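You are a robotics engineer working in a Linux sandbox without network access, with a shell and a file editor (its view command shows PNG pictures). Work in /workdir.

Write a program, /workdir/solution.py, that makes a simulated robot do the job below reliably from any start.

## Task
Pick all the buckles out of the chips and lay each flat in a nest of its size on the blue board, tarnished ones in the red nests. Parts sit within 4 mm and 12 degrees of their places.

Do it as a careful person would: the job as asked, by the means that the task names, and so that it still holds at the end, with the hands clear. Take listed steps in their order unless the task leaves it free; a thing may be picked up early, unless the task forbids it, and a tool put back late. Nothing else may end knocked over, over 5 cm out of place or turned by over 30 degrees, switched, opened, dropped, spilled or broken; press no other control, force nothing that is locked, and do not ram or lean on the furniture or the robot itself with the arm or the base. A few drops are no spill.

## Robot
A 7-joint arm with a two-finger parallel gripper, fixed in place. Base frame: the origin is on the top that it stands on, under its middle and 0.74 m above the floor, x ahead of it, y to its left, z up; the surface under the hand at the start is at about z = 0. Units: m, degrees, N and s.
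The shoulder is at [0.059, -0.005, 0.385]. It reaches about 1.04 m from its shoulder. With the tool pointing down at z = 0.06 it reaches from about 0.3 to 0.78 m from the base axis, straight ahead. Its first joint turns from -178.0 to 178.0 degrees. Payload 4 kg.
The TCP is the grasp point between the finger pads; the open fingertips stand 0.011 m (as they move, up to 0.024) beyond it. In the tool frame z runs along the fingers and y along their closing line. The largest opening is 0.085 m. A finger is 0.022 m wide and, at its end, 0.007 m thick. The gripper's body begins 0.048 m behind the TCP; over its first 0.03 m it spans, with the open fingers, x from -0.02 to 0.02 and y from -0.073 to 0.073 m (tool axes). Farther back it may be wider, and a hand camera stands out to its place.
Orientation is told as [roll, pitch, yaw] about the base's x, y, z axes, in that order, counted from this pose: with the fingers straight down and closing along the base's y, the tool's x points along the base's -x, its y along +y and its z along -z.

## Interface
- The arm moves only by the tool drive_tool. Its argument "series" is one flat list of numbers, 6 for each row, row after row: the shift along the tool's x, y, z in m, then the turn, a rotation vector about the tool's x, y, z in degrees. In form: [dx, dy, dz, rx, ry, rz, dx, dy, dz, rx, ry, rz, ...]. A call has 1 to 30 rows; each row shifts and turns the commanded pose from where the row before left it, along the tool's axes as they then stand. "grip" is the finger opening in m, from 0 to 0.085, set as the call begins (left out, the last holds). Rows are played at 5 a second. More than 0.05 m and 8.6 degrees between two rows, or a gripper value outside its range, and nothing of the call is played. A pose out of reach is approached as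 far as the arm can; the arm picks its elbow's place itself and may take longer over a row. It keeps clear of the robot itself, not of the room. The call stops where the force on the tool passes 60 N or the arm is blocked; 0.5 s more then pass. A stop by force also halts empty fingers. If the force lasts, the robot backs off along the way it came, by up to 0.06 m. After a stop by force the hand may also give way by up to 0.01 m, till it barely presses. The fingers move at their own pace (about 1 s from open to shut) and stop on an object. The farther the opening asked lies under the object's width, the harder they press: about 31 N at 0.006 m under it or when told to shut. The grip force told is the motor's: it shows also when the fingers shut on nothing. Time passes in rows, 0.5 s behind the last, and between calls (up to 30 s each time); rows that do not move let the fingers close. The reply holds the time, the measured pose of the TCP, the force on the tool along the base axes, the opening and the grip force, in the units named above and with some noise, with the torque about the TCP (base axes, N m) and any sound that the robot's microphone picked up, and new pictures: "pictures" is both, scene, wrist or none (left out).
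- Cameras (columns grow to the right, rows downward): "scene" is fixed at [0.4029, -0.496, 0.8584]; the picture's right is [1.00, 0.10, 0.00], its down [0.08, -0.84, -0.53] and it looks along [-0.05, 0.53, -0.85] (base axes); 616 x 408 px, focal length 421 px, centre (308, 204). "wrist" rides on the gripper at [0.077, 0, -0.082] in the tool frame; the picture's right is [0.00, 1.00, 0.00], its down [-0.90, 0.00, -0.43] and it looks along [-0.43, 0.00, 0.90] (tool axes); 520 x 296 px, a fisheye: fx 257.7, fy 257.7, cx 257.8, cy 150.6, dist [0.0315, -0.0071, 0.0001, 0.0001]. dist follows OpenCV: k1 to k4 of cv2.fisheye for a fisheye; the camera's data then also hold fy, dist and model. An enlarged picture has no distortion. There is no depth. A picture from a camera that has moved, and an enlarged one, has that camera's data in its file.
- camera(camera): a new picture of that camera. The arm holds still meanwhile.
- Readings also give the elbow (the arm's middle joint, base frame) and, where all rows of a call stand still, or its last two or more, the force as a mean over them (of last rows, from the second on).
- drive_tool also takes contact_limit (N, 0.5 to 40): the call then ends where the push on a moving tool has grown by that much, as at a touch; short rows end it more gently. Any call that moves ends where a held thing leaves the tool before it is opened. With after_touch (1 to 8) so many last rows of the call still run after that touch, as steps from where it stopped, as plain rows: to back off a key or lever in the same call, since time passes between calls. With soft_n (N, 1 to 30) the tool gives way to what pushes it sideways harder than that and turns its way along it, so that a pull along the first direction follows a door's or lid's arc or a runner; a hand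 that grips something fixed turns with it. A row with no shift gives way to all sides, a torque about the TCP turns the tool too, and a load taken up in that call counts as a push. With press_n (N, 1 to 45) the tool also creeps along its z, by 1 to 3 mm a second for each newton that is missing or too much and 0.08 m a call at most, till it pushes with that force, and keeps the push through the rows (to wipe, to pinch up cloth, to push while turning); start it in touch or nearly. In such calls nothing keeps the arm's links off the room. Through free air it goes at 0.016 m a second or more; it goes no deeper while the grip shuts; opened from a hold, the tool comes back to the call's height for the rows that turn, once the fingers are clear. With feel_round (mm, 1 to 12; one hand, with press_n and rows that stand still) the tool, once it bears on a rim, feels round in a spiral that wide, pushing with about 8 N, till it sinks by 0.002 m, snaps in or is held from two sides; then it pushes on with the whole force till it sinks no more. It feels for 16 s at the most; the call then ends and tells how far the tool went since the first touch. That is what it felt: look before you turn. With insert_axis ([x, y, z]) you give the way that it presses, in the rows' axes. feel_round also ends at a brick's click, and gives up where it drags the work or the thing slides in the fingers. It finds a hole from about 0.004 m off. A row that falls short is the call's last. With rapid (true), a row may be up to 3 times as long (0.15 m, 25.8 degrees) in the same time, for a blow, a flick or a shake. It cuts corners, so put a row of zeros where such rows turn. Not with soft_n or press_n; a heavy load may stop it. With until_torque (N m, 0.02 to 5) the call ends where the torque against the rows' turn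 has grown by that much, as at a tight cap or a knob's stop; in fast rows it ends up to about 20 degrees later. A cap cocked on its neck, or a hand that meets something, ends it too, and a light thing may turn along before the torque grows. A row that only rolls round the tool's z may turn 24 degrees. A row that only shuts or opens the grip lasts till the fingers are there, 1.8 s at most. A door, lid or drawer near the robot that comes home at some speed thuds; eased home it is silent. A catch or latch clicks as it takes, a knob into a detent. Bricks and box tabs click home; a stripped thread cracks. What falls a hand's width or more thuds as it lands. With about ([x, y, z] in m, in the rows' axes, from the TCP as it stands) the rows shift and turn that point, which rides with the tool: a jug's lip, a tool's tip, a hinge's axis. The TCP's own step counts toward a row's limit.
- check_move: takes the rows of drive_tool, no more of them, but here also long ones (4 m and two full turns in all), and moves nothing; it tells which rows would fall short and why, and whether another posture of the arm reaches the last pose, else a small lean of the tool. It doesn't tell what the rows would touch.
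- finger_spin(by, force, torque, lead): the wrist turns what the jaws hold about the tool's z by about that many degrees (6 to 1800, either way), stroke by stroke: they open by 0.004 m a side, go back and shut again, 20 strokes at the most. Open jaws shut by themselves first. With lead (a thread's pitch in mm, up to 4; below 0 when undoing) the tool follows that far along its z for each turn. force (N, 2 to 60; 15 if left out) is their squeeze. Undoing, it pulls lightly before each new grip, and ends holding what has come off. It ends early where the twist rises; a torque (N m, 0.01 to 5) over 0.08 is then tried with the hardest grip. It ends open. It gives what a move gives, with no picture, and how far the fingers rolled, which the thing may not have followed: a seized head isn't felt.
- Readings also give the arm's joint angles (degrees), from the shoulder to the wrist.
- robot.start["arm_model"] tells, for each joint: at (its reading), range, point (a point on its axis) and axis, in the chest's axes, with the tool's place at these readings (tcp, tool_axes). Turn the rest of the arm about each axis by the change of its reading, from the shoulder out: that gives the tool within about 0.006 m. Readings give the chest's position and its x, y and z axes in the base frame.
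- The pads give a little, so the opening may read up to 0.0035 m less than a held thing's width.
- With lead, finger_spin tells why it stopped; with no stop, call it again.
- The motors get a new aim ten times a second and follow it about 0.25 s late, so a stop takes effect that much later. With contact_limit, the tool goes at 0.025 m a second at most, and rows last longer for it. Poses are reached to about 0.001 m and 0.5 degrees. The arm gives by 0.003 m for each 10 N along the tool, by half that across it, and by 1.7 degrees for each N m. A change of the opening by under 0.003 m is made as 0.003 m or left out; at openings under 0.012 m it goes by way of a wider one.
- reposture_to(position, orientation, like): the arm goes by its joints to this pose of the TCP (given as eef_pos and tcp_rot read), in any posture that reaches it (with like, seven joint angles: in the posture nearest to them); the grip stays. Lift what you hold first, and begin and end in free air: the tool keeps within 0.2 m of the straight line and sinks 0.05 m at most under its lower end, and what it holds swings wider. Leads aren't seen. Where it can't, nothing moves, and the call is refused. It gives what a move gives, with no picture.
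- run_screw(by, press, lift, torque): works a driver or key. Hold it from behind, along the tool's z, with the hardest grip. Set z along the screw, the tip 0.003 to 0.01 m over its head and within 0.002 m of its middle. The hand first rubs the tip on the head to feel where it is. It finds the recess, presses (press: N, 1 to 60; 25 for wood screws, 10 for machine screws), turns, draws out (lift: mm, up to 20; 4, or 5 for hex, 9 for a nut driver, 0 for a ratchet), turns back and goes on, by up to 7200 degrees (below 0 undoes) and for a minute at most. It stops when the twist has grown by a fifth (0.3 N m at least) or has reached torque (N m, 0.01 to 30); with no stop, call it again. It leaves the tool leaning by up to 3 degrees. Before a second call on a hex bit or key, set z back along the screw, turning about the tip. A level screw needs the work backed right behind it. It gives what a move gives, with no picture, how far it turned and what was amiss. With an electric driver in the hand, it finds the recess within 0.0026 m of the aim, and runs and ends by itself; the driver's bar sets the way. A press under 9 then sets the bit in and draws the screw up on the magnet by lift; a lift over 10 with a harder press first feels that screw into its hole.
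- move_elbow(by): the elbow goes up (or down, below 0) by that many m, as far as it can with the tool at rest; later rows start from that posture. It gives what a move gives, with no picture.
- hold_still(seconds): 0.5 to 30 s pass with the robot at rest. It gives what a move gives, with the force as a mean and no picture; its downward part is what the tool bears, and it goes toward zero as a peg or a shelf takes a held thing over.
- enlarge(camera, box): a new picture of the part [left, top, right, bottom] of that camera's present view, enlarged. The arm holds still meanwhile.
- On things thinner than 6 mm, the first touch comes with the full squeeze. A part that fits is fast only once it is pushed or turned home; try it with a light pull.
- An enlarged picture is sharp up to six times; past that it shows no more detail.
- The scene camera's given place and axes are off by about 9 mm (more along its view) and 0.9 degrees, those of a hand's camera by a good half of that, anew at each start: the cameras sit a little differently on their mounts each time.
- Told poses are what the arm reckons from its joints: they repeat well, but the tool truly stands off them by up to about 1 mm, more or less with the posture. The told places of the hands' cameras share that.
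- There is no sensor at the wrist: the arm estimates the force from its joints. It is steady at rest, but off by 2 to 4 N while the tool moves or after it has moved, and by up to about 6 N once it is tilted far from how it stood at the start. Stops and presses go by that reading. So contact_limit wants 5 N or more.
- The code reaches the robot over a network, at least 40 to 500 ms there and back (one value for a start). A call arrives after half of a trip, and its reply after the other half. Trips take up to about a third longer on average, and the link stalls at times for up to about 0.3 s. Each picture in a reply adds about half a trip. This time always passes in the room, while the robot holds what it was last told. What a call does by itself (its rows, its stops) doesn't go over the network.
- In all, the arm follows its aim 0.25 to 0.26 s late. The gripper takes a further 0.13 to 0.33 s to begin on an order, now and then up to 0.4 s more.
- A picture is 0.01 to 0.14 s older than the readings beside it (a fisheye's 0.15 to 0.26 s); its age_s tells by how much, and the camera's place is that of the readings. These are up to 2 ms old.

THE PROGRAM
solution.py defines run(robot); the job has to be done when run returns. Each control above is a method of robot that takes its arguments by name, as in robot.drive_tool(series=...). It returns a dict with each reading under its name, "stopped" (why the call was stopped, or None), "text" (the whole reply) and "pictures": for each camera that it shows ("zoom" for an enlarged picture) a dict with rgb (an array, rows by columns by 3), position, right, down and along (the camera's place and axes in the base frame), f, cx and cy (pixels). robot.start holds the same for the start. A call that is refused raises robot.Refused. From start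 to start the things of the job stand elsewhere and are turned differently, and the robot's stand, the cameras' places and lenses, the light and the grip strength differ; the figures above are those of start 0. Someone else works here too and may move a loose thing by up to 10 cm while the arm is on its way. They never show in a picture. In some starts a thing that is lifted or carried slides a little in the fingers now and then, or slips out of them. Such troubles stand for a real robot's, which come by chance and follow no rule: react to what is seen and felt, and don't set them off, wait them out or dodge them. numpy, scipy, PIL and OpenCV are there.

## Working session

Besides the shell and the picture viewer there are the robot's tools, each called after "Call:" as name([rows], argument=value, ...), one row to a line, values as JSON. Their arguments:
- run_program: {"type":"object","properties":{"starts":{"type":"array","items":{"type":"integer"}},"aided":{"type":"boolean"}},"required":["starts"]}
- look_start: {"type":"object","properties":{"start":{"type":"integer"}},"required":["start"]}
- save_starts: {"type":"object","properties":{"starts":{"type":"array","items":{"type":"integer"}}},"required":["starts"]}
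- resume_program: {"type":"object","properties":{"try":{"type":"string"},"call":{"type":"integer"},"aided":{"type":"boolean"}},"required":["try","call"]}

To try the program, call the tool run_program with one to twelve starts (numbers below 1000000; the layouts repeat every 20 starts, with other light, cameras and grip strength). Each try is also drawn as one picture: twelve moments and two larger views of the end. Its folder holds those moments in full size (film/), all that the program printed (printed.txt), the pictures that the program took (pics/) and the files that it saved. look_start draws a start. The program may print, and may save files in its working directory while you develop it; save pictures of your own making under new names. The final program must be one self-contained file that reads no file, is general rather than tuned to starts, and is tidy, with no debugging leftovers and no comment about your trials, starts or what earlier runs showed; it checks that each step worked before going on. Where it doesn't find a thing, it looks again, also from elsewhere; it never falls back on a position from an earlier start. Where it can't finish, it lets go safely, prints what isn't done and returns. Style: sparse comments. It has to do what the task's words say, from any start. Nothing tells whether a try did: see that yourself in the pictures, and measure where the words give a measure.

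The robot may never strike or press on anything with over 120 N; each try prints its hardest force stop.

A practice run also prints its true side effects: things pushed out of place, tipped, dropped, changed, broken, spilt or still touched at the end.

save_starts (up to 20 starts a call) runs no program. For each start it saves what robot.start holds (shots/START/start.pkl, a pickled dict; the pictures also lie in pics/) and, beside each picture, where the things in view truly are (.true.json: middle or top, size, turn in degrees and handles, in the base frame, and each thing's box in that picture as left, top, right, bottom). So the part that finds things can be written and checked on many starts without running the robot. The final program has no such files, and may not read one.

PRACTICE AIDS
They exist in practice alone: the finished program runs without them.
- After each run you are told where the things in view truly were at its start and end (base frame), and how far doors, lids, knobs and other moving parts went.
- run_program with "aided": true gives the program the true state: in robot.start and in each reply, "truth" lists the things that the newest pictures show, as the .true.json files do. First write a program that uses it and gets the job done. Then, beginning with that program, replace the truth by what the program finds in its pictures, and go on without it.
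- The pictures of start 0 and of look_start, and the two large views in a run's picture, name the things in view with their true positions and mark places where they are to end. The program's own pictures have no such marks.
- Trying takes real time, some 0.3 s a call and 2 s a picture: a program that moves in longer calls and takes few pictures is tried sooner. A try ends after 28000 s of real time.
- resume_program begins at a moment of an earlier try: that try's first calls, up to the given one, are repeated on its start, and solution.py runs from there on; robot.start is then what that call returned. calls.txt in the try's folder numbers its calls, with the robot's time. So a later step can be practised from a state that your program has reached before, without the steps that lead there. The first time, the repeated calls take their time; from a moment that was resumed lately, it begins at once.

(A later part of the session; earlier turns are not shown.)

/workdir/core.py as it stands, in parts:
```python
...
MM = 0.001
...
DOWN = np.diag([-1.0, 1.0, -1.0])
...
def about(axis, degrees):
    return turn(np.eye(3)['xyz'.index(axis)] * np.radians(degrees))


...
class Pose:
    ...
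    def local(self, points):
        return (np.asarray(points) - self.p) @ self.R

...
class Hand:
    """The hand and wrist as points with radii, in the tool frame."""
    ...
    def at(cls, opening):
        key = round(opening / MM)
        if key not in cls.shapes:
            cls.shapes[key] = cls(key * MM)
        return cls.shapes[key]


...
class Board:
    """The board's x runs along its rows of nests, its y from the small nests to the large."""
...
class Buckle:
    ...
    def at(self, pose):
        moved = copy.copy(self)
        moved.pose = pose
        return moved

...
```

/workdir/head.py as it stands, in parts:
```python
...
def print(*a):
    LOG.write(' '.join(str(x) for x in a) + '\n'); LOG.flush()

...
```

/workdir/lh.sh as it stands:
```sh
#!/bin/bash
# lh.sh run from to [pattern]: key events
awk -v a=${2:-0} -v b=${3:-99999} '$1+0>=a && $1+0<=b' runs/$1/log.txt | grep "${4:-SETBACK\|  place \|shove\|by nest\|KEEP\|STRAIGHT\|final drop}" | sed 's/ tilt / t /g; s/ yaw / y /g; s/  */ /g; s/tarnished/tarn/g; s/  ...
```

```bash
cd /workdir; for s in 57 60; do echo == $s; W=150 ./lh.sh 017_start$s 0 9999 'SETBACK\|  place \|shove\|by nest\|climb\|STRAIGHT\|final drop'; done
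```

```text
== 57
 152 SETBACK the fingers missed
 168 STRAIGHTEN [-16 49 -35 130 -103 -26 45] [-16 18 -4 112 2 49 -1] None
 229 STRAIGHTEN [-34 54 30 105 115 -40 -56] [-15 18 -3 113 1 49 -1] None
 276 place small [-108 -42] drop 0.4 short 0.0
 279 final drop 0.4 short 0.0 gap 6.7
 301 by nest [-108 -42] [0.3 -0.5 0.1] -0.0 0.3 | TRUE [0.1 -0.1 0] y 0 t 0 z [0.018, 0.022]
 402 place small [-36 -42] drop 6.2 short 0.0
 405 final drop 6.6 short 0.0 gap 9.7
 424 by nest [-36 -42] [1.1 0.1 0.4] -0.1 0.6 | TRUE [0.1 0.1 0] y 0 t 0 z [0.018, 0.022]
 507 SETBACK row 9: the arm was blocked (forearm on something outside); the commanded pose is now the 
 515 SETBACK again row 4: the held thing left the tool; the commanded pose is now the measured one
 600 SETBACK row 3: the held thing left the tool; the commanded pose is now the measured one
 634 place small [-108 -94] drop 6.6 short 0.026
 638 final drop 6.6 short 0.026 gap 6.6
 651 by nest [-108 -94] [0.1 26.6 6] 0.4 1.7 | TRUE [0.2 26.5 6] y 0 t 0 z [0.024, 0.028]
 694 STRAIGHTEN [103 53 24 113 -28 47 -158] [-14 18 -1 113 0 49 -0] None
 761 SETBACK no grip in reach
 770 by nest [-108 -94] [0.4 27.4 7.1] 0.1 0.8 | TRUE [0.2 26.5 6] y 0 t 0 z [0.024, 0.028]
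 812 shove 43.9 to 27.9 low 23.9 lean 63.0 skew 10 gap 10.2
 827 climb -0.3 left 4.5
 846 by nest [-108 -94] [0.2 12.5 5.9] -1.2 15.1 | TRUE [-0.5 11.6 4] y -2 t 14 z [0.018, 0.03]
 858 shove 29.0 to 17.0 low 23.9 lean 63.0 skew 15 gap 7.0
 873 climb -0.3 left 14.8
 877 climb 0.5 left 15.3
 902 by nest [-108 -94] [-0.1 0.7 2.5] -2.9 0.4 | TRUE [0.3 1 0] y -3 t 0 z [0.018, 0.022]
1036 STRAIGHTEN [-52 84 42 110 -108 106 175] [-14 18 -2 112 0 49 -0] None
1058 place small [-36 -94] drop 6.6 short 0.029
1064 final drop 7.3 short 0.023 gap 4.9
1101 by nest [-36 -94] [-1.2 22.6 7.7] -1.1 2.8 | TRUE [-1.3 22.4 6] y 0 t 2 z [0.023, 0.029]
1116 shove 39.2 to 23.2 low 23.9 lean 61.0 skew -45 gap 4.4
1130 climb -0.3 left 8.0
1151 by nest [-36 -94] [-0.1 8 4.1] 6.3 13.4 | TRUE [0.9 9 4] y 7 t 13 z [0.018, 0.03]
1168 shove 25.0 to 17.0 low 23.9 lean 61.0 skew -45 gap 4.4
1180 climb -0.3 left 14.3
1201 by nest [-36 -94] [-1 3.2 3.8] 3.5 12.7 | TRUE [0.2 4 4] y 5 t 12 z [0.018, 0.029]
1216 shove 20.0 to 17.0 low 23.9 lean 63.0 skew -45 gap 5.0
1245 by nest [-36 -94] [-1.1 3.2 3.7] 3.5 12.6 | TRUE [0.2 4 4] y 5 t 12 z [0.018, 0.029]
1262 shove 20.0 to 17.0 low 23.9 lean 63.0 skew -45 gap 5.0
1270 climb -0.3 left 7.1
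1273 climb 0.5 left 7.7
1289 by nest [-36 -94] [-0 3.4 4.6] 3.7 13.2 | TRUE [0.2 4 4] y 5 t 12 z [0.018, 0.029]
1300 shove 20.3 to 17.0 low 23.9 lean 63.0 skew -45 gap 5.1
1306 climb -0.3 left 7.9
1309 climb 0.5 left 9.9
1325 by nest [-36 -94] [-0.1 3.4 4.5] 3.6 13.2 | TRUE [0.2 4 4] y 5 t 12 z [0.018, 0.029]
1338 shove 20.2 to 17.0 low 23.9 lean 63.0 skew -45 gap 5.1
1344 climb -0.3 left 6.2
1359 by nest [-36 -94] [-0.3 3.3 4.3] 3.6 13.1 | TRUE [0.2 4 4] y 5 t 12 z [0.018, 0.029]
1371 shove 20.2 to 17.0 low 23.9 lean 63.0 skew -45 gap 5.1
1381 climb -0.3 left 9.4
1385 climb 0.5 left 9.2
1404 by nest [-36 -94] [0.1 3.5 4.6] 3.6 13.2 | TRUE [0.2 4 4] y 5 t 12 z [0.018, 0.029]
1418 shove 20.3 to 17.0 low 23.9 lean 63.0 skew -45 gap 5.1
1441 by nest [-36 -94] [-0.1 3.5 4.5] 3.7 13.2 | TRUE [0.2 4 4] y 5 t 12 z [0.018, 0.029]
1441 SETBACK no grip in reach
1445 by nest [-36 -94] [1.7 4.3 6.4] 5.4 12.0 | TRUE [0.2 4 4] y 5 t 12 z [0.018, 0.029]
1445 SETBACK no grip in reach
1450 by nest [-36 -94] [3.9 -1.4 2.1] 3.7 11.4 | TRUE [0.2 4 4] y 5 t 12 z [0.018, 0.029]
1451 SETBACK no grip in reach
1454 by nest [-36 -94] [0 2.2 4] 3.5 11.9 | TRUE [0.2 4 4] y 5 t 12 z [0.018, 0.029]
1454 SETBACK no grip in reach
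1457 by nest [-36 -94] [-1.5 8.3 7.7] 5.3 12.3 | TRUE [0.2 4 4] y 5 t 12 z [0.018, 0.029]
1457 SETBACK no grip in reach
1465 by nest [-36 -94] [0.6 2.4 4.4] 4.6 12.8 | TRUE [0.2 4 4] y 5 t 12 z [0.018, 0.029]
1465 SETBACK no grip in reach
1468 by nest [-36 -94] [1.7 4.6 6.7] 4.8 12.0 | TRUE [0.2 4 4] y 5 t 12 z [0.018, 0.029]
1468 SETBACK no grip in reach
1472 by nest [-36 -94] [4.4 -1.6 2.2] 5.4 12.5 | TRUE [0.2 4 4] y 5 t 12 z [0.018, 0.029]
1472 SETBACK no grip in reach
1476 by nest [-36 -94] [-1.6 6.1 6.2] 5.5 12.1 | TRUE [0.2 4 4] y 5 t 12 z [0.018, 0.029]
1476 SETBACK no grip in reach
1479 by nest [-36 -94] [-1.7 6.2 7.1] 4.2 12.2 | TRUE [0.2 4 4] y 5 t 12 z [0.018, 0.029]
1480 SETBACK no grip in reach
1483 by nest [-36 -94] [-2.1 6.7 7.5] 4.8 12.2 | TRUE [0.2 4 4] y 5 t 12 z [0.018, 0.029]
1483 SETBACK no grip in reach
1486 by nest [-36 -94] [-2.5 7.1 7.7] 4.6 12.3 | TRUE [0.2 4 4] y 5 t 12 z [0.018, 0.029]
1486 SETBACK no grip in reach
1490 by nest [-36 -94] [-4.9 9 8.3] 4.9 12.3 | TRUE [0.2 4 4] y 5 t 12 z [0.018, 0.029]
1490 SETBACK no grip in reach
1493 by nest [-36 -94] [-3.6 10.2 8.4] 4.2 12.3 | TRUE [0.2 4 4] y 5 t 12 z [0.018, 0.029]
1493 SETBACK no grip in reach
== 60
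 258 place small [-108 -42] drop 0.6 short 0.0
 263 final drop 0.4 short 0.0 gap 3.3
 281 by nest [-108 -42] [0.1 -0.2 0.2] -0.3 0.7 | TRUE [0.3 -0.9 0] y -0 t 0 z [0.018, 0.022]
 385 place small [-36 -42] drop 6.6 short 0.0
 388 final drop 7.2 short 0.0 gap 9.3
 400 by nest [-36 -42] [0.5 0.1 0.5] -1.8 1.1 | TRUE [0.3 -1.1 0] y -1 t 0 z [0.018, 0.022]
 460 SETBACK row 8: the arm was blocked (forearm on something outside); the commanded pose is now the 
 533 place small [-108 -94] drop 6.6 short 0.026
 536 final drop 6.6 short 0.029 gap 7.0
 549 by nest [-108 -94] [0.4 30.2 7.3] -0.0 0.7 | TRUE [0.2 28.5 6] y -0 t 2 z [0.023, 0.028]
 558 shove 46.6 to 30.6 low 23.9 lean 50.0 skew 20 gap 10.9
 566 climb -0.3 left 3.9
 578 by nest [-108 -94] [-0.1 27.2 7.3] 1.4 0.9 | TRUE [0.2 25.7 6] y 2 t 0 z [0.024, 0.028]
 589 shove 43.8 to 27.8 low 23.9 lean 50.0 skew 20 gap 8.9
 597 climb -0.3 left 6.2
 599 climb 0.5 left 5.4
 602 climb 1.3 left 4.9
 610 by nest [-108 -94] [-1.7 29 6.9] 0.4 0.8 | TRUE [-0.5 27.8 6] y -0 t 2 z [0.023, 0.028]
 618 shove 45.5 to 29.5 low 23.9 lean 50.0 skew 15 gap 7.2
 625 climb -0.3 left 4.5
 628 climb 0.5 left 3.5
 630 climb 1.3 left 0.6
 641 by nest [-108 -94] [0.7 22.4 7.4] -0.6 4.1 | TRUE [0.9 20.7 6] y -1 t 3 z [0.023, 0.029]
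 650 shove 39.1 to 23.1 low 23.9 lean 55.0 skew 20 gap 8.8
 657 climb -0.3 left 8.2
 668 by nest [-108 -94] [0.2 8.6 5.5] -3.2 16.0 | TRUE [0.9 6.6 4] y -3 t 13 z [0.018, 0.03]
 678 shove 25.2 to 17.0 low 23.9 lean 58.0 skew 20 gap 7.7
 685 climb -0.3 left 14.0
 687 climb 0.5 left 13.7
 700 by nest [-108 -94] [0.5 1.6 2.2] 0.3 1.3 | TRUE [0.1 -1.2 0] y 1 t 0 z [0.018, 0.022]
 792 place small [-36 -94] drop 6.8 short 0.029
 796 final drop 6.6 short 0.026 gap 6.1
 814 by nest [-36 -94] [1.8 27.8 7.3] -2.1 0.4 | TRUE [0.2 25.4 6] y -2 t 0 z [0.024, 0.028]
 822 shove 44.5 to 28.5 low 23.9 lean 58.0 skew -45 gap 6.2
 842 by nest [-36 -94] [1.5 15.5 5.4] -0.9 17.0 | TRUE [0.1 14.1 5] y -0 t 16 z [0.018, 0.031]
 853 shove 31.9 to 17.0 low 23.9 lean 61.0 skew -45 gap 4.4
 864 climb -0.3 left 13.5
 880 by nest [-36 -94] [1.8 2.9 4.5] -1.4 13.3 | TRUE [-0.6 2.1 3] y -0 t 12 z [0.018, 0.029]
 894 shove 19.5 to 17.0 low 23.9 lean 63.0 skew -45 gap 5.1
 906 climb -0.3 left 9.6
 910 climb 0.5 left 8.8
 930 by nest [-36 -94] [1.9 3 4.7] -1.5 13.4 | TRUE [-0.6 2.1 3] y -0 t 12 z [0.018, 0.029]
 943 shove 19.6 to 17.0 low 23.9 lean 63.0 skew -45 gap 5.1
 951 climb -0.3 left 7.7
 955 climb 0.5 left 9.2
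 973 by nest [-36 -94] [-0.1 -0.5 0] -0.4 0.7 | TRUE [0.1 -1.5 0] y -0 t 0 z [0.018, 0.022]
```

```bash
cd /workdir && for s in 48 51; do echo == $s; W=110 ./lh.sh 017_start$s 0 9999 'SETBACK\|TID\|  chip\|lifted' | awk '{printf "%s | ", $0} /TIDIED/{print ""}'; done
```

```text
== 48
 157 TIDY [array([415., -102., 4])] |  183 chip [424 -94 4] asked 2.6 width 3.2 0.4 |  185 lifted 2.9 0.1 |  190 TIDY [] |  194 TIDY [] |  194 TIDIED True | 
 295 TIDY [array([316., -216., 4]), array([299., -205., 4]), array([311., -199., 4])] |  323 chip [317 -216 4] asked 2.6 width 2.2 0.6 |  325 lifted 2.2 0.3 |  345 chip [299 -205 4] asked 2.6 width 3.2 3.0 |  347 lifted 2.9 1.0 |  366 chip [295 -180 4] asked 2.6 width 3.2 1.6 |  368 lifted 2.9 0.2 |  372 TIDY [array([238., -228., 4]), array([346., -206., 4]), array([294., -180., 4])] |  388 chip [237 -227 4] asked 5.8 width 7.9 7.6 |  390 lifted 7.6 5.3 |  413 chip [346 -205 4] asked 2.6 width 11.5 0.1 |  414 lifted 2.5 3.0 |  437 chip [293 -180 4] asked 2.6 width 10.8 0.2 |  438 lifted 2.5 2.4 |  450 TIDY [] |  454 TIDY [] |  454 TIDIED True | 
 547 TIDY [] |  552 TIDY [] |  552 TIDIED True | 
 635 TIDY [] |  639 TIDY [] |  639 TIDIED True | 
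 733 TIDY [array([322., -279., 4]), array([287., -214., 4]), array([320., -212., 4])] |  752 chip [323 -280 4] asked 9.0 width 9.4 3.4 |  754 lifted 9.4 3.4 |  779 chip [288 -214 4] asked 2.6 width 2.5 2.1 |  781 lifted 2.2 0.0 |  801 chip [321 -212 4] asked 2.6 width 10.8 0.1 |  803 lifted 2.5 2.2 |  816 TIDY [array([289., -213., 4])] |  837 chip [290 -213 4] asked 2.6 width 8.3 0.4 |  839 lifted 3.6 0.8 |  844 TIDY [array([298., -238., 4])] |  872 chip [298 -238 4] asked 2.6 width 8.6 0.8 |  873 lifted 1.4 0.0 |  877 TIDY [array([299., -237., 4])] |  906 chip [298 -238 4] asked 2.6 width 2.2 1.4 |  908 lifted 1.4 0.1 |  915 TIDY [array([298., -238., 4])] |  943 chip [298 -238 4] asked 2.6 width 3.2 1.8 |  945 lifted 2.9 0.3 |  951 TIDY [array([287., -221., 4])] |  980 chip [286 -221 4] asked 2.6 width 3.2 1.5 |  982 lifted 2.9 0.0 |  988 TIDY [array([284., -221., 4])] | 1019 chip [284 -221 4] asked 2.6 width 2.9 1.9 | 1022 lifted 2.9 2.1 | 1039 TIDY [] | 1046 TIDY [] | 1046 TIDIED True | 
1160 TIDY [] | 1163 TIDY [] | 1163 TIDIED True | 
== 51
 162 TIDY [array([324., -272., 4]), array([364., -268., 4]), array([322., -208., 4]), array([293., -203., 4])] |  188 chip [323 -272 4] asked 5.8 width 8.0 6.8 |  190 lifted 8.0 7.1 |  219 chip [364 -269 4] asked 5.8 width 7.5 6.5 |  221 lifted 7.5 7.1 |  246 chip [321 -208 4] asked 2.6 width 4.0 3.4 |  248 lifted 4.0 3.4 |  266 chip [291 -203 4] asked 2.6 width 11.2 0.1 |  268 lifted 2.7 1.4 |  275 TIDY [] |  278 TIDY [] |  278 TIDIED True | 
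 364 TIDY [array([354., -289., 4]), array([315., -275., 4]), array([333., -270., 4]), array([348., -265., 4]), |  377 chip [354 -289 4] asked 2.6 width 11.5 0.0 |  378 lifted 4.5 3.9 |  395 chip [314 -275 4] asked 2.6 width 4.0 3.6 |  396 lifted 3.5 3.8 |  416 chip [334 -268 4] asked 2.6 width 2.7 2.8 |  417 lifted 2.5 0.7 |  428 chip [348 -271 4] asked 2.6 width 3.2 1.1 |  430 lifted 2.7 1.4 |  446 chip [299 -193 4] asked 5.8 width 8.0 7.2 |  447 lifted 8.0 6.6 |  455 TIDY [array([346., -222., 4])] |  466 chip [345 -222 4] asked 2.6 width 11.2 0.1 |  468 lifted 4.7 4.0 |  475 TIDY [] |  478 TIDY [] |  478 TIDIED True | 
 560 TIDY [array([325., -285., 4]), array([310., -201., 4])] |  571 chip [324 -284 4] asked 5.8 width 8.5 5.1 |  572 lifted 8.5 5.7 |  592 chip [309 -208 4] asked 2.6 width 4.5 4.5 |  594 lifted 4.5 4.8 |  603 TIDY [array([338., -230., 4]), array([334., -188., 4])] |  618 chip [338 -230 4] asked 2.6 width 4.5 4.8 |  619 lifted 3.2 0.4 |  631 chip [333 -193 4] asked 2.6 width 4.7 4.5 |  632 lifted 4.5 2.7 |  640 TIDY [] |  642 TIDY [] |  642 TIDIED True | 
 720 TIDY [array([345., -281., 4]), array([324., -275., 4]), array([313., -224., 4]), array([317., -194., 4])] |  736 chip [343 -280 4] asked 2.6 width 3.2 4.6 |  737 lifted 3.2 4.0 |  755 chip [318 -275 4] asked 5.8 width 8.0 7.2 |  757 lifted 8.0 7.1 |  775 chip [313 -224 4] asked 9.0 width 9.2 3.8 |  776 lifted 9.2 3.5 |  794 chip [317 -193 4] asked 9.0 width 9.2 3.1 |  796 lifted 9.2 3.2 |  806 TIDY [array([323., -190., 4])] |  822 chip [323 -189 4] asked 2.6 width 3.5 1.5 |  824 lifted 3.5 0.5 |  828 TIDY [array([325., -190., 4])] |  846 chip [325 -190 4] asked 2.6 width 2.5 1.3 |  848 lifted 2.5 0.6 |  851 TIDY [array([308., -197., 4])] |  871 chip [308 -197 4] asked 2.6 width 3.2 1.7 |  873 lifted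 2.7 0.5 |  877 TIDY [array([308., -183., 4])] |  897 chip [308 -182 4] asked 2.6 width 11.5 0.1 |  899 lifted 3.5 0.0 |  903 TIDY [array([305., -182., 4])] |  921 chip [306 -180 4] asked 2.6 width 4.5 2.1 |  922 lifted 3.5 0.9 |  926 TIDY [array([282., -167., 4])] |  947 chip [281 -167 4] asked 2.6 width 4.5 4.7 |  948 lifted 4.5 5.0 |  962 TIDY [] |  965 TIDY [] |  965 TIDIED True | 
1058 TIDY [array([317., -205., 4])] | 1076 chip [317 -205 4] asked 5.8 width 7.5 8.0 | 1078 lifted 7.5 8.4 | 1092 TIDY [] | 1097 TIDY [] | 1097 TIDIED True | 
1214 TIDY [array([306., -211., 4])] | 1225 chip [307 -211 4] asked 5.8 width 7.3 2.6 | 1227 lifted 7.3 2.4 | 1238 TIDY [array([310., -198., 4])] | 1252 chip [310 -197 4] asked 2.6 width 2.7 1.7 | 1253 lifted 2.5 0.1 | 1256 TIDY [array([317., -172., 4])] | 1271 chip [317 -172 4] asked 2.6 width 8.5 1.1 | 1272 lifted 3.2 0.5 | 1275 TIDY [array([260., -189., 4])] | 1287 chip [259 -189 4] asked 2.6 width 3.5 2.9 | 1288 lifted 2.5 0.2 | 1291 TIDY [array([259., -187., 4])] | 1302 chip [260 -185 4] asked 2.6 width 3.5 1.5 | 1303 lifted 3.2 0.7 | 1305 TIDY [array([278., -203., 4])] | 1317 chip [278 -201 4] asked 2.6 width 4.0 5.2 | 1319 lifted 4.0 5.0 | 1329 TIDY [] | 1332 TIDY [] | 1332 TIDIED True | 
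```

```bash
cd /workdir && cat > t34.py <<'EOF'
from core import *
import sys, re
run, t0, t1, i = sys.argv[1], int(sys.argv[2]), int(sys.argv[3]), int(sys.argv[4])
L = open(f'runs/{run}/log.txt').read().splitlines()
num = lambda s: [float(x) for x in re.findall(r'-?\d+\.?\d*(?:e-?\d+)?', s)]
b = num([l for l in L if 'board at' in l][-1].split('board at')[1])
board = Board(Pose(b[:3], about('z', b[3]))); seat = board.pose @ board.nests[i].seat
for l in L:
    if not l[:4].strip().isdigit() or not t0 <= int(l[:4]) <= t1: continue
    if '    at [' in l:
        n = num(l.split(' at ')[1]); p = Pose(n[:3], Rotation.from_euler('xyz', n[3:6], degrees=True).as_matrix() @ DOWN)
        if n[17] > 0.003: continue
        pts = seat.local(p(Hand.at(0).tips)); low = pts[pts[:, 2] < pts[:, 2].min() + 0.0006]; lead = low[low[:, 1].argmin()]
        if lead[2] < 0.02: print(l[:4], 'lead', ((lead + (0, 0, 0.02)) / MM).round(1), 'F', (np.array(n[14:17]) @ seat.R).round(1), 'STOP' * ('stopped' in l))
    elif 'shove' in l or 'by nest' in l or 'climb' in l: print(l[:130])
EOF
python3 t34.py 017_start57 1165 1330 1; python3 t34.py 017_start60 555 612 0;  python3 t34.py 017_start60 850 975 1
```

```text
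1168   shove 25.0 to 17.0 low 23.9 lean 61.0 skew -45 gap 4.4
1171 lead [-0.1 31.7 27.7] F [-0.4  1.2 -1.2] 
1172 lead [ 0.6 32.7 26.6] F [-0.5  0.1 -1.3] 
1174 lead [-0.1 31.8 27.5] F [ 0.1 -0.1 -1.7] 
1175 lead [-0.1 31.9 27.4] F [ 0.4  0.1 -1.7] 
1178 lead [-0.1 31.9 23.9] F [ 1.7  0.  -0.7] 
1180 lead [ 0.2 31.7 24. ] F [0.9 1.3 0. ] STOP
1180     climb -0.3 left 14.3
1181 lead [-0.  33.2 23.9] F [ 0.1  0.9 -0.4] 
1186 lead [ 1.9 18.  24.8] F [ 0.4  0.7 -0.3] 
1201   by nest [-36. -94.] [-1.   3.2  3.8] 3.5 12.7 | TRUE [0.2 4.  4. ] yaw 5 tilt 12 z [0.018, 0.029]
1216   shove 20.0 to 17.0 low 23.9 lean 63.0 skew -45 gap 5.0
1219 lead [-2.1 26.8 27.6] F [ 1.   0.3 -0.3] 
1220 lead [-1.3 26.5 27.2] F [0.6 0.5 0.2] 
1222 lead [-1.9 27.1 27. ] F [ 0.9  0.2 -0.1] 
1223 lead [-1.6 27.2 26.8] F [ 1.1  0.9 -0.5] 
1226 lead [-1.6 26.7 24.7] F [-0.1  0.9  1.1] 
1229 lead [ 0.6 19.1 23.7] F [0.5 4.6 0.9] 
1245   by nest [-36. -94.] [-1.1  3.2  3.7] 3.5 12.6 | TRUE [0.2 4.  4. ] yaw 5 tilt 12 z [0.018, 0.029]
1262   shove 20.0 to 17.0 low 23.9 lean 63.0 skew -45 gap 5.0
1266 lead [-1.7 27.  27. ] F [-0.   0.3 -0.8] 
1268 lead [-1.8 26.3 25.1] F [-0.3 -0.3  1.2] 
1270 lead [-0.8 24.3 25.1] F [ 1.2 -0.6 -0.3] STOP
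1270     climb -0.3 left 7.1
1271 lead [-1.8 25.8 25.1] F [ 2.8 -1.1  1.5] 
1273 lead [-1.6 24.8 24.8] F [ 2.1 -1.1  3.1] STOP
1273     climb 0.5 left 7.7
1275 lead [-1.7 25.9 24.9] F [ 1.2 -1.6  2.4] 
1277 lead [-0.2 18.9 23.9] F [-0.1  3.2 -0.8] 
1289   by nest [-36. -94.] [-0.   3.4  4.6] 3.7 13.2 | TRUE [0.2 4.  4. ] yaw 5 tilt 12 z [0.018, 0.029]
1300   shove 20.3 to 17.0 low 23.9 lean 63.0 skew -45 gap 5.1
1302 lead [ 0.1 27.1 27.5] F [ 1.3  1.1 -0.1] 
1303 lead [ 0.4 27.4 27.6] F [ 1.5  0.8 -0.5] 
1305 lead [ 0.2 27.2 24.8] F [1.6 0.1 2.4] 
1306 lead [ 0.8 25.2 24.9] F [ 2.2 -0.8  3.1] STOP
1306     climb -0.3 left 7.9
1307 lead [ 0.6 28.2 24.9] F [ 1.  -1.7  3. ] 
1309 lead [ 1.1 27.1 24.7] F [ 1.9 -0.6  3.5] STOP
1309     climb 0.5 left 9.9
1310 lead [ 0.1 29.5 24.9] F [1.3 0.4 1.9] 
1313 lead [ 1.  18.6 24.6] F [-1.4  4.  -0.1] 
1325   by nest [-36. -94.] [-0.1  3.4  4.5] 3.6 13.2 | TRUE [0.2 4.  4. ] yaw 5 tilt 12 z [0.018, 0.029]
 558   shove 46.6 to 30.6 low 23.9 lean 50.0 skew 20 gap 10.9
 560 lead [-0.5 54.6 26.9] F [-0.3  1.7 -0.9] 
 560 lead [-0.6 53.4 27.1] F [-0.6  1.8  0.5] 
 561 lead [-0.  54.5 27.2] F [-0.8  1.1  0.5] 
 562 lead [-0.3 53.2 27.3] F [-0.5  1.1 -1.1] 
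 563 lead [ 0.3 54.5 24.1] F [-0.7  0.7 -0.3] 
 566 lead [-0.7 35.4 24.3] F [0.  2.3 0.6] STOP
 566     climb -0.3 left 3.9
 567 lead [-0.6 37.2 24.3] F [-0.5  1.5  0. ] 
 568 lead [-0.2 33.5 25.8] F [0.6 5.2 2. ] 
 578   by nest [-108.  -94.] [-0.1 27.2  7.3] 1.4 0.9 | TRUE [ 0.2 25.7  6. ] yaw 2 tilt 0 z [0.024, 0.028]
 589   shove 43.8 to 27.8 low 23.9 lean 50.0 skew 20 gap 8.9
 590 lead [-0.7 51.3 27.2] F [ 0.4  0.2 -1. ] 
 591 lead [-1.1 50.3 27.4] F [ 0.2  0.9 -1.7] 
 592 lead [-1.7 51.8 27.3] F [ 0.3  0.7 -0.8] 
 593 lead [-1.6 51.8 27.3] F [ 0.3 -0.  -0.7] 
 595 lead [-0.8 50.1 23.9] F [ 0.6 -0.4 -1.1] 
 597 lead [-1.5 34.8 24.7] F [0.2 1.8 0.8] STOP
 597     climb -0.3 left 6.2
 598 lead [-1.  35.7 23.8] F [-0.8  0.8  1.3] 
 599 lead [-1.2 34.1 25.5] F [-0.3  2.3  0.3] STOP
 599     climb 0.5 left 5.4
 600 lead [-1.7 35.1 25.6] F [-0.6  1.4 -0.8] 
 602 lead [-0.8 33.5 26.3] F [-0.9  1.6 -0.5] STOP
 602     climb 1.3 left 4.9
 603 lead [-0.9 34.9 26.3] F [-0.4  0.6 -1.1] 
 610   by nest [-108.  -94.] [-1.7 29.   6.9] 0.4 0.8 | TRUE [-0.5 27.8  6. ] yaw -0 tilt 2 z [0.023, 0.028]
 853   shove 31.9 to 17.0 low 23.9 lean 61.0 skew -45 gap 4.4
 856 lead [ 3.3 40.5 26.9] F [-0.5  2.6 -1.4] 
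 857 lead [ 3.3 40.8 26.9] F [-0.6  2.3 -1.9] 
 858 lead [ 3.2 39.2 27.6] F [-0.8  1.8 -1.6] 
 860 lead [ 4.  40.3 26.8] F [-1.1  2.1 -1.4] 
 862 lead [ 3.2 40.5 23.8] F [-1.1  1.3 -1.8] 
 864 lead [ 2.5 31.  23.8] F [-1.7  1.8 -0.8] STOP
 864     climb -0.3 left 13.5
 866 lead [ 2.7 32.9 24.7] F [-1.4  1.3 -0.7] 
 868 lead [ 1.5 16.9 24.7] F [-0.4  0.6 -0.2] 
 880   by nest [-36. -94.] [1.8 2.9 4.5] -1.4 13.3 | TRUE [-0.6  2.1  3. ] yaw -0 tilt 12 z [0.018, 0.029]
 894   shove 19.5 to 17.0 low 23.9 lean 63.0 skew -45 gap 5.1
 898 lead [ 3.7 26.2 27.5] F [-0.1  1.9 -1.2] 
 899 lead [ 3.4 26.4 27.5] F [-0.2  0.8 -0.9] 
 901 lead [ 3.8 26.9 27.4] F [-0.1  2.  -1.2] 
 904 lead [ 3.8 26.9 24.6] F [-0.8  2.5  2.7] 
 906 lead [ 4.1 26.5 24.7] F [ 0.2  1.5 -1. ] STOP
 906     climb -0.3 left 9.6
 908 lead [ 3.9 27.9 24.5] F [ 0.4 -0.4  1.6] 
 910 lead [ 4.  25.8 24.6] F [-0.9  0.8 -1.3] STOP
 910     climb 0.5 left 8.8
 912 lead [ 4.  28.2 24.6] F [-1.1  0.2 -1.7] 
 915 lead [ 1.6 17.  26.1] F [-0.8  1.8 -0.8] 
 930   by nest [-36. -94.] [1.9 3.  4.7] -1.5 13.4 | TRUE [-0.6  2.1  3. ] yaw -0 tilt 12 z [0.018, 0.029]
 943   shove 19.6 to 17.0 low 23.9 lean 63.0 skew -45 gap 5.1
 945 lead [ 3.9 26.7 27.7] F [ 0.2  0.9 -0.7] 
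 947 lead [ 4.1 26.9 27.6] F [-0.1  1.3 -1.7] 
 949 lead [ 4.  27.9 24.6] F [0.4 1.2 1.6] 
 951 lead [ 3.5 24.7 24.5] F [-0.3  1.8 -0.3] STOP
 951     climb -0.3 left 7.7
 953 lead [ 3.8 26.7 24.4] F [0.3 1.7 1.9] 
 955 lead [ 3.8 26.2 24.5] F [ 0.4  2.6 -0.3] STOP
 955     climb 0.5 left 9.2
 956 lead [ 4.6 28.3 24.3] F [ 0.4  2.3 -0.4] 
 959 lead [ 1.4 16.3 25.2] F [-1.1  1.4 -1.5] 
 973   by nest [-36. -94.] [-0.1 -0.5  0. ] -0.4 0.7 | TRUE [ 0.1 -1.5  0. ] yaw -0 tilt 0 z [0.018, 0.022]
```

```bash
cd /workdir && for s in 56 63; do echo == $s; W=120 ./lh.sh 017_start$s 0 9999 'SETBACK\|shove\|by nest .* -94\|STRAIGHT\|final drop.*0.0[1-9]' | awk '/no grip in reach/{n++; if(n>2) next} {print}' | head -64; done
```

```text
== 56
 431 final drop 6.6 short 0.029 gap 6.5
 463 STRAIGHTEN [108 74 15 82 162 -90 7] [37 28 8 96 -5 56 4] None
 468 by nest [-108 -94] [1 30.5 7.6] 0.4 1.0 | TRUE [1.8 29.9 6] y 1 t 2 z [0.023, 0.028]
 481 shove 47.0 to 31.0 low 23.9 lean 63.0 skew 0 gap 6.3
 512 by nest [-108 -94] [2.3 29.5 6.8] -1.8 1.6 | TRUE [0.8 28.9 6] y -0 t 1 z [0.023, 0.028]
 525 shove 46.1 to 30.1 low 23.9 lean 63.0 skew 0 gap 5.9
 559 by nest [-108 -94] [1.9 29.2 6.8] -0.8 1.6 | TRUE [0.8 28.9 6] y 1 t 1 z [0.023, 0.028]
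 573 shove 45.7 to 29.7 low 23.9 lean 65.0 skew 0 gap 7.0
 601 by nest [-108 -94] [0.5 29.5 7.4] -3.1 1.3 | TRUE [-0.2 28.9 6] y -2 t 1 z [0.023, 0.028]
 617 shove 46.3 to 30.3 low 23.9 lean 63.0 skew 0 gap 5.9
 648 by nest [-108 -94] [1.5 29.3 6.7] -1.4 1.6 | TRUE [-0.2 28.9 6] y -0 t 1 z [0.023, 0.028]
 662 shove 45.9 to 29.9 low 23.8 lean 65.0 skew 0 gap 7.1
 694 by nest [-108 -94] [1.4 29 6.6] -1.5 1.3 | TRUE [-0.2 28.9 6] y -0 t 1 z [0.024, 0.028]
 705 shove 45.6 to 29.6 low 23.9 lean 65.0 skew 0 gap 6.9
 739 by nest [-108 -94] [1.6 29.2 6.7] -1.7 1.5 | TRUE [-0.2 28.9 6] y -0 t 1 z [0.023, 0.028]
 754 shove 45.8 to 29.8 low 23.8 lean 65.0 skew 0 gap 7.0
 786 by nest [-108 -94] [1.2 27.9 6.6] 0.1 1.5 | TRUE [-0.2 27.9 6] y 2 t 1 z [0.024, 0.028]
 803 shove 44.4 to 28.4 low 23.9 lean 65.0 skew 0 gap 6.3
 842 by nest [-108 -94] [2.9 13.3 5.6] -2.4 14.6 | TRUE [-0.2 11.9 4] y -1 t 14 z [0.018, 0.03]
 842 SETBACK no grip in reach
 848 by nest [-108 -94] [-0.4 14.6 6] 179.3 10.4 | TRUE [-0.2 11.9 4] y -1 t 14 z [0.018, 0.03]
 848 SETBACK no grip in reach
 860 by nest [-108 -94] [-0.2 11.1 3.3] -179.6 14.6 | TRUE [-0.2 11.9 4] y -1 t 14 z [0.018, 0.03]
 869 by nest [-108 -94] [-1.2 13.7 5] -178.8 10.6 | TRUE [-0.2 11.9 4] y -1 t 14 z [0.018, 0.03]
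 974 final drop 6.6 short 0.044 gap 5.7
1003 by nest [-36 -94] [0.4 44.1 5.2] -0.3 4.6 | TRUE [0.7 44.7 5] y -0 t 5 z [0.022, 0.029]
1020 shove 60.5 to 44.5 low 22.3 lean 45.0 skew 0 gap 4.9
1060 by nest [-36 -94] [0.2 32.5 4.8] 1.2 1.2 | TRUE [1.6 30.7 6] y 1 t 2 z [0.023, 0.028]
1095 shove 49.1 to 33.1 low 22.3 lean 63.0 skew 15 gap 5.4
1136 by nest [-36 -94] [3.7 25.6 6.6] 0.1 1.4 | TRUE [1.6 25.7 6] y -1 t 1 z [0.024, 0.028]
1156 shove 42.2 to 26.2 low 23.9 lean 66.0 skew 15 gap 4.4
1199 by nest [-36 -94] [1.7 9.8 5.4] -3.6 13.1 | TRUE [0.6 11.7 4] y -4 t 14 z [0.018, 0.03]
1206 by nest [-36 -94] [1.7 11.9 5.3] -5.7 14.4 | TRUE [0.6 11.7 4] y -4 t 14 z [0.018, 0.03]
1213 by nest [-36 -94] [0.3 13.7 6.3] -3.7 15.4 | TRUE [0.6 11.7 4] y -4 t 14 z [0.018, 0.03]
1219 by nest [-36 -94] [0.3 13.3 5.3] -3.9 13.7 | TRUE [0.6 11.7 4] y -4 t 14 z [0.018, 0.03]
1223 by nest [-36 -94] [0.3 13.3 5.2] -3.9 13.7 | TRUE [0.6 11.7 4] y -4 t 14 z [0.018, 0.03]
1228 by nest [-36 -94] [0.3 13.3 5.3] -3.9 13.7 | TRUE [0.6 11.7 4] y -4 t 14 z [0.018, 0.03]
1233 by nest [-36 -94] [-0.2 15.3 7.7] -3.3 15.4 | TRUE [0.6 11.7 4] y -4 t 14 z [0.018, 0.03]
1246 by nest [-36 -94] [0.2 11.7 5.5] -3.3 19.1 | TRUE [0.6 11.7 4] y -4 t 14 z [0.018, 0.03]
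1258 by nest [-108 -94] [-0.8 9.4 3.6] 179.1 16.6 | TRUE [-0.2 11.9 4] y -1 t 14 z [0.018, 0.03]
1262 by nest [-108 -94] [-1.1 11.2 4.5] 179.2 16.3 | TRUE [-0.2 11.9 4] y -1 t 14 z [0.018, 0.03]
1266 by nest [-108 -94] [0.8 5.9 2.3] 179.0 17.5 | TRUE [-0.2 11.9 4] y -1 t 14 z [0.018, 0.03]
1270 by nest [-108 -94] [-3.6 15.7 6.2] 0.0 13.8 | TRUE [-0.2 11.9 4] y -1 t 14 z [0.018, 0.03]
1280 by nest [-108 -94] [-2.1 15.2 6.7] -10.3 15.7 | TRUE [-0.2 11.9 4] y -1 t 14 z [0.018, 0.03]
1288 by nest [-36 -94] [0.5 12.9 5.7] -8.7 20.3 | TRUE [0.6 11.7 4] y -4 t 14 z [0.018, 0.03]
1293 by nest [-36 -94] [-0.4 13.5 5.5] -3.8 13.6 | TRUE [0.6 11.7 4] y -4 t 14 z [0.018, 0.03]
1298 by nest [-108 -94] [-1.6 14.4 5.7] -1.4 13.9 | TRUE [-0.2 11.9 4] y -1 t 14 z [0.018, 0.03]
1302 by nest [-108 -94] [-3.9 21.3 9.9] -0.1 14.7 | TRUE [-0.2 11.9 4] y -1 t 14 z [0.018, 0.03]
1305 by nest [-36 -94] [-0.4 13.4 5.4] -4.0 13.6 | TRUE [0.6 11.7 4] y -4 t 14 z [0.018, 0.03]
1309 by nest [-36 -94] [-0.4 13.5 5.4] -3.9 13.6 | TRUE [0.6 11.7 4] y -4 t 14 z [0.018, 0.03]
1314 by nest [-36 -94] [-0.2 15 7.5] -3.4 15.5 | TRUE [0.6 11.7 4] y -4 t 14 z [0.018, 0.03]
1319 by nest [-108 -94] [-2.6 24.6 11.7] -0.5 15.1 | TRUE [-0.2 11.9 4] y -1 t 14 z [0.018, 0.03]
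1322 by nest [-36 -94] [0.7 13.9 6.4] -3.9 15.0 | TRUE [0.6 11.7 4] y -4 t 14 z [0.018, 0.03]
1330 by nest [-108 -94] [-0.7 9.8 3.3] 179.9 13.9 | TRUE [-0.2 11.9 4] y -1 t 14 z [0.018, 0.03]
1333 by nest [-108 -94] [-1.7 16.7 7.8] 178.3 10.8 | TRUE [-0.2 11.9 4] y -1 t 14 z [0.018, 0.03]
== 63
 399 final drop 7.9 short 0.029 gap 6.9
 411 by nest [-108 -94] [1.1 30.5 7.5] -0.3 1.1 | TRUE [-0.2 28.9 6] y 0 t 2 z [0.023, 0.028]
 419 shove 47.0 to 31.0 low 23.9 lean 63.0 skew 0 gap 6.9
 437 by nest [-108 -94] [0.1 29.8 7.4] 0.2 1.2 | TRUE [-0.2 27.9 6] y 0 t 1 z [0.023, 0.028]
 445 shove 46.3 to 30.3 low 23.9 lean 63.0 skew 0 gap 6.5
 464 by nest [-108 -94] [3.8 13.7 6.3] -1.4 14.8 | TRUE [-0.2 12.9 4] y 0 t 15 z [0.018, 0.03]
 472 shove 30.2 to 17.0 low 23.9 lean 66.0 skew 0 gap 3.4
 492 by nest [-108 -94] [-8.1 -12.9 -4.3] -2.6 11.1 | TRUE [1.8 1.9 4] y -6 t 12 z [0.018, 0.029]
 492 SETBACK no grip in reach
 598 final drop 6.6 short 0.026 gap 5.7
 613 by nest [-108 -94] [0.7 27.7 7.5] -0.9 9.3 | TRUE [0.8 26.9 7] y 0 t 10 z [0.022, 0.032]
 622 shove 44.1 to 28.1 low 22.3 lean 63.0 skew 0 gap 5.4
 650 by nest [-108 -94] [1.7 26.4 7.4] -0.7 10.2 | TRUE [0.8 26.9 7] y 0 t 11 z [0.022, 0.032]
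 657 shove 42.7 to 26.7 low 22.3 lean 63.0 skew 0 gap 5.1
 684 by nest [-108 -94] [1.4 27.7 7.3] -0.3 10.6 | TRUE [0.8 27.9 7] y 1 t 11 z [0.021, 0.032]
 692 shove 43.9 to 27.9 low 22.3 lean 63.0 skew 0 gap 5.4
 719 by nest [-108 -94] [2.4 27.3 7.3] -0.9 10.4 | TRUE [1.8 27.9 7] y 0 t 11 z [0.022, 0.032]
 729 shove 43.6 to 27.6 low 22.3 lean 63.0 skew 0 gap 5.3
 757 by nest [-108 -94] [1.6 27.9 6.1] -0.8 1.5 | TRUE [0.8 26.9 6] y 1 t 1 z [0.024, 0.028]
 766 shove 44.5 to 28.5 low 23.3 lean 65.0 skew 0 gap 6.8
 786 by nest [-108 -94] [1.7 13.1 6.2] -1.2 4.7 | TRUE [0.8 11.9 5] y -1 t 5 z [0.022, 0.029]
 797 shove 29.8 to 17.0 low 23.9 lean 66.0 skew 0 gap 3.4
 820 by nest [-108 -94] [0.3 0.6 3.1] 0.1 0.3 | TRUE [0.8 -0.1 3] y 0 t 0 z [0.021, 0.025]
 820 SETBACK no grip in reach
 825 by nest [-108 -94] [0.4 1.7 3.4] 0.9 1.9 | TRUE [0.8 -0.1 3] y 0 t 0 z [0.021, 0.025]
 831 shove 18.3 to 17.0 low 22.3 lean 66.0 skew 0 gap 3.4
 853 by nest [-108 -94] [0.2 0.7 3] -1.3 1.8 | TRUE [0.8 -0.1 3] y 0 t 0 z [0.021, 0.025]
 857 by nest [-108 -94] [-0.7 0.9 3] 1.5 2.3 | TRUE [0.8 -0.1 3] y 0 t 0 z [0.021, 0.025]
 860 by nest [-108 -94] [-0.9 1 3.3] 0.3 0.7 | TRUE [0.8 -0.1 3] y 0 t 0 z [0.021, 0.025]
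 949 final drop 6.6 short 0.044 gap 7.3
 969 by nest [-36 -94] [0.4 44.9 6.2] -0.0 3.2 | TRUE [0.6 44 5] y 0 t 5 z [0.022, 0.029]
 978 shove 61.4 to 45.4 low 22.7 lean 50.0 skew 15 gap 6.5
1005 by nest [-36 -94] [2 30.9 5.8] -1.1 2.5 | TRUE [1.6 31 6] y 0 t 2 z [0.023, 0.029]
1020 shove 47.4 to 31.4 low 22.6 lean 63.0 skew 15 gap 5.2
1053 by nest [-36 -94] [2.5 22 6.6] -0.5 1.7 | TRUE [-0.4 23 6] y -1 t 2 z [0.023, 0.029]
1070 shove 38.6 to 22.6 low 23.9 lean 66.0 skew 15 gap 3.4
1100 by nest [-36 -94] [0.2 6.9 4] -3.9 12.8 | TRUE [-0.4 7 4] y -5 t 13 z [0.018, 0.03]
1116 shove 23.7 to 19.0 low 23.9 lean 67.0 skew 15 gap 2.9
1144 by nest [-36 -94] [4.8 8.9 6.5] -2.5 11.9 | TRUE [-0.4 4 4] y -4 t 12 z [0.018, 0.029]
1154 shove 25.7 to 19.0 low 23.9 lean 67.0 skew 15 gap 2.9
1177 by nest [-36 -94] [4.1 8.5 6.2] -3.5 12.0 | TRUE [-0.4 4 4] y -4 t 12 z [0.018, 0.029]
1188 shove 25.3 to 19.0 low 23.9 lean 67.0 skew 15 gap 2.9
1226 by nest [-36 -94] [-0.9 4.1 4] -4.4 12.6 | TRUE [-0.4 4 4] y -4 t 12 z [0.018, 0.029]
1234 shove 21.0 to 19.0 low 23.9 lean 67.0 skew 15 gap 2.9
1251 by nest [-36 -94] [-1 5.3 4.4] -4.4 11.7 | TRUE [0.6 3 4] y -4 t 12 z [0.018, 0.029]
1261 shove 22.2 to 19.0 low 23.9 lean 67.0 skew 15 gap 2.9
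1284 by nest [-36 -94] [2 6.2 5] -4.2 11.6 | TRUE [0.6 3 4] y -4 t 12 z [0.018, 0.029]
1295 shove 23.1 to 19.0 low 23.9 lean 67.0 skew 15 gap 2.9
1315 by nest [-36 -94] [-2 4.5 3.8] 1.6 11.7 | TRUE [0.6 3 4] y -4 t 12 z [0.018, 0.029]
1321 shove 21.1 to 18.0 low 23.9 lean 67.0 skew 10 gap 2.6
1337 by nest [-36 -94] [-0.2 0 -0.5] -0.5 0.4 | TRUE [0.6 0 0] y 0 t 0 z [0.018, 0.022]
1345 by nest [-108 -94] [1.8 2.5 4.3] -0.6 1.2 | TRUE [0.8 -0.1 3] y 0 t 0 z [0.021, 0.025]
1354 shove 19.1 to 17.0 low 22.3 lean 66.0 skew 0 gap 3.4
1372 by nest [-108 -94] [0.7 -1.7 3.4] -1.5 1.0 | TRUE [0.8 -0.1 3] y 0 t 0 z [0.021, 0.025]
1375 by nest [-108 -94] [1.1 -0.1 4] -0.0 0.1 | TRUE [0.8 -0.1 3] y 0 t 0 z [0.021, 0.025]
1378 by nest [-108 -94] [0.9 1.1 3.2] 0.6 1.6 | TRUE [0.8 -0.1 3] y 0 t 0 z [0.021, 0.025]
1381 by nest [-108 -94] [1.1 1.3 3.2] 1.1 2.1 | TRUE [0.8 -0.1 3] y 0 t 0 z [0.021, 0.025]
1383 by nest [-108 -94] [1.2 1.4 3.3] 0.5 1.7 | TRUE [0.8 -0.1 3] y 0 t 0 z [0.021, 0.025]
1386 by nest [-108 -94] [1.3 0.7 3.1] -0.2 0.4 | TRUE [0.8 -0.1 3] y 0 t 0 z [0.021, 0.025]
1388 by nest [-108 -94] [1.6 0.4 2.9] -0.2 0.5 | TRUE [0.8 -0.1 3] y 0 t 0 z [0.021, 0.025]
1390 by nest [-108 -94] [1.4 0.6 3.1] 0.1 0.6 | TRUE [0.8 -0.1 3] y 0 t 0 z [0.021, 0.025]
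1392 by nest [-108 -94] [0.9 1.5 3.3] 1.0 1.8 | TRUE [0.8 -0.1 3] y 0 t 0 z [0.021, 0.025]
1395 by nest [-108 -94] [0.8 1.8 3.5] 1.2 2.1 | TRUE [0.8 -0.1 3] y 0 t 0 z [0.021, 0.025]
```

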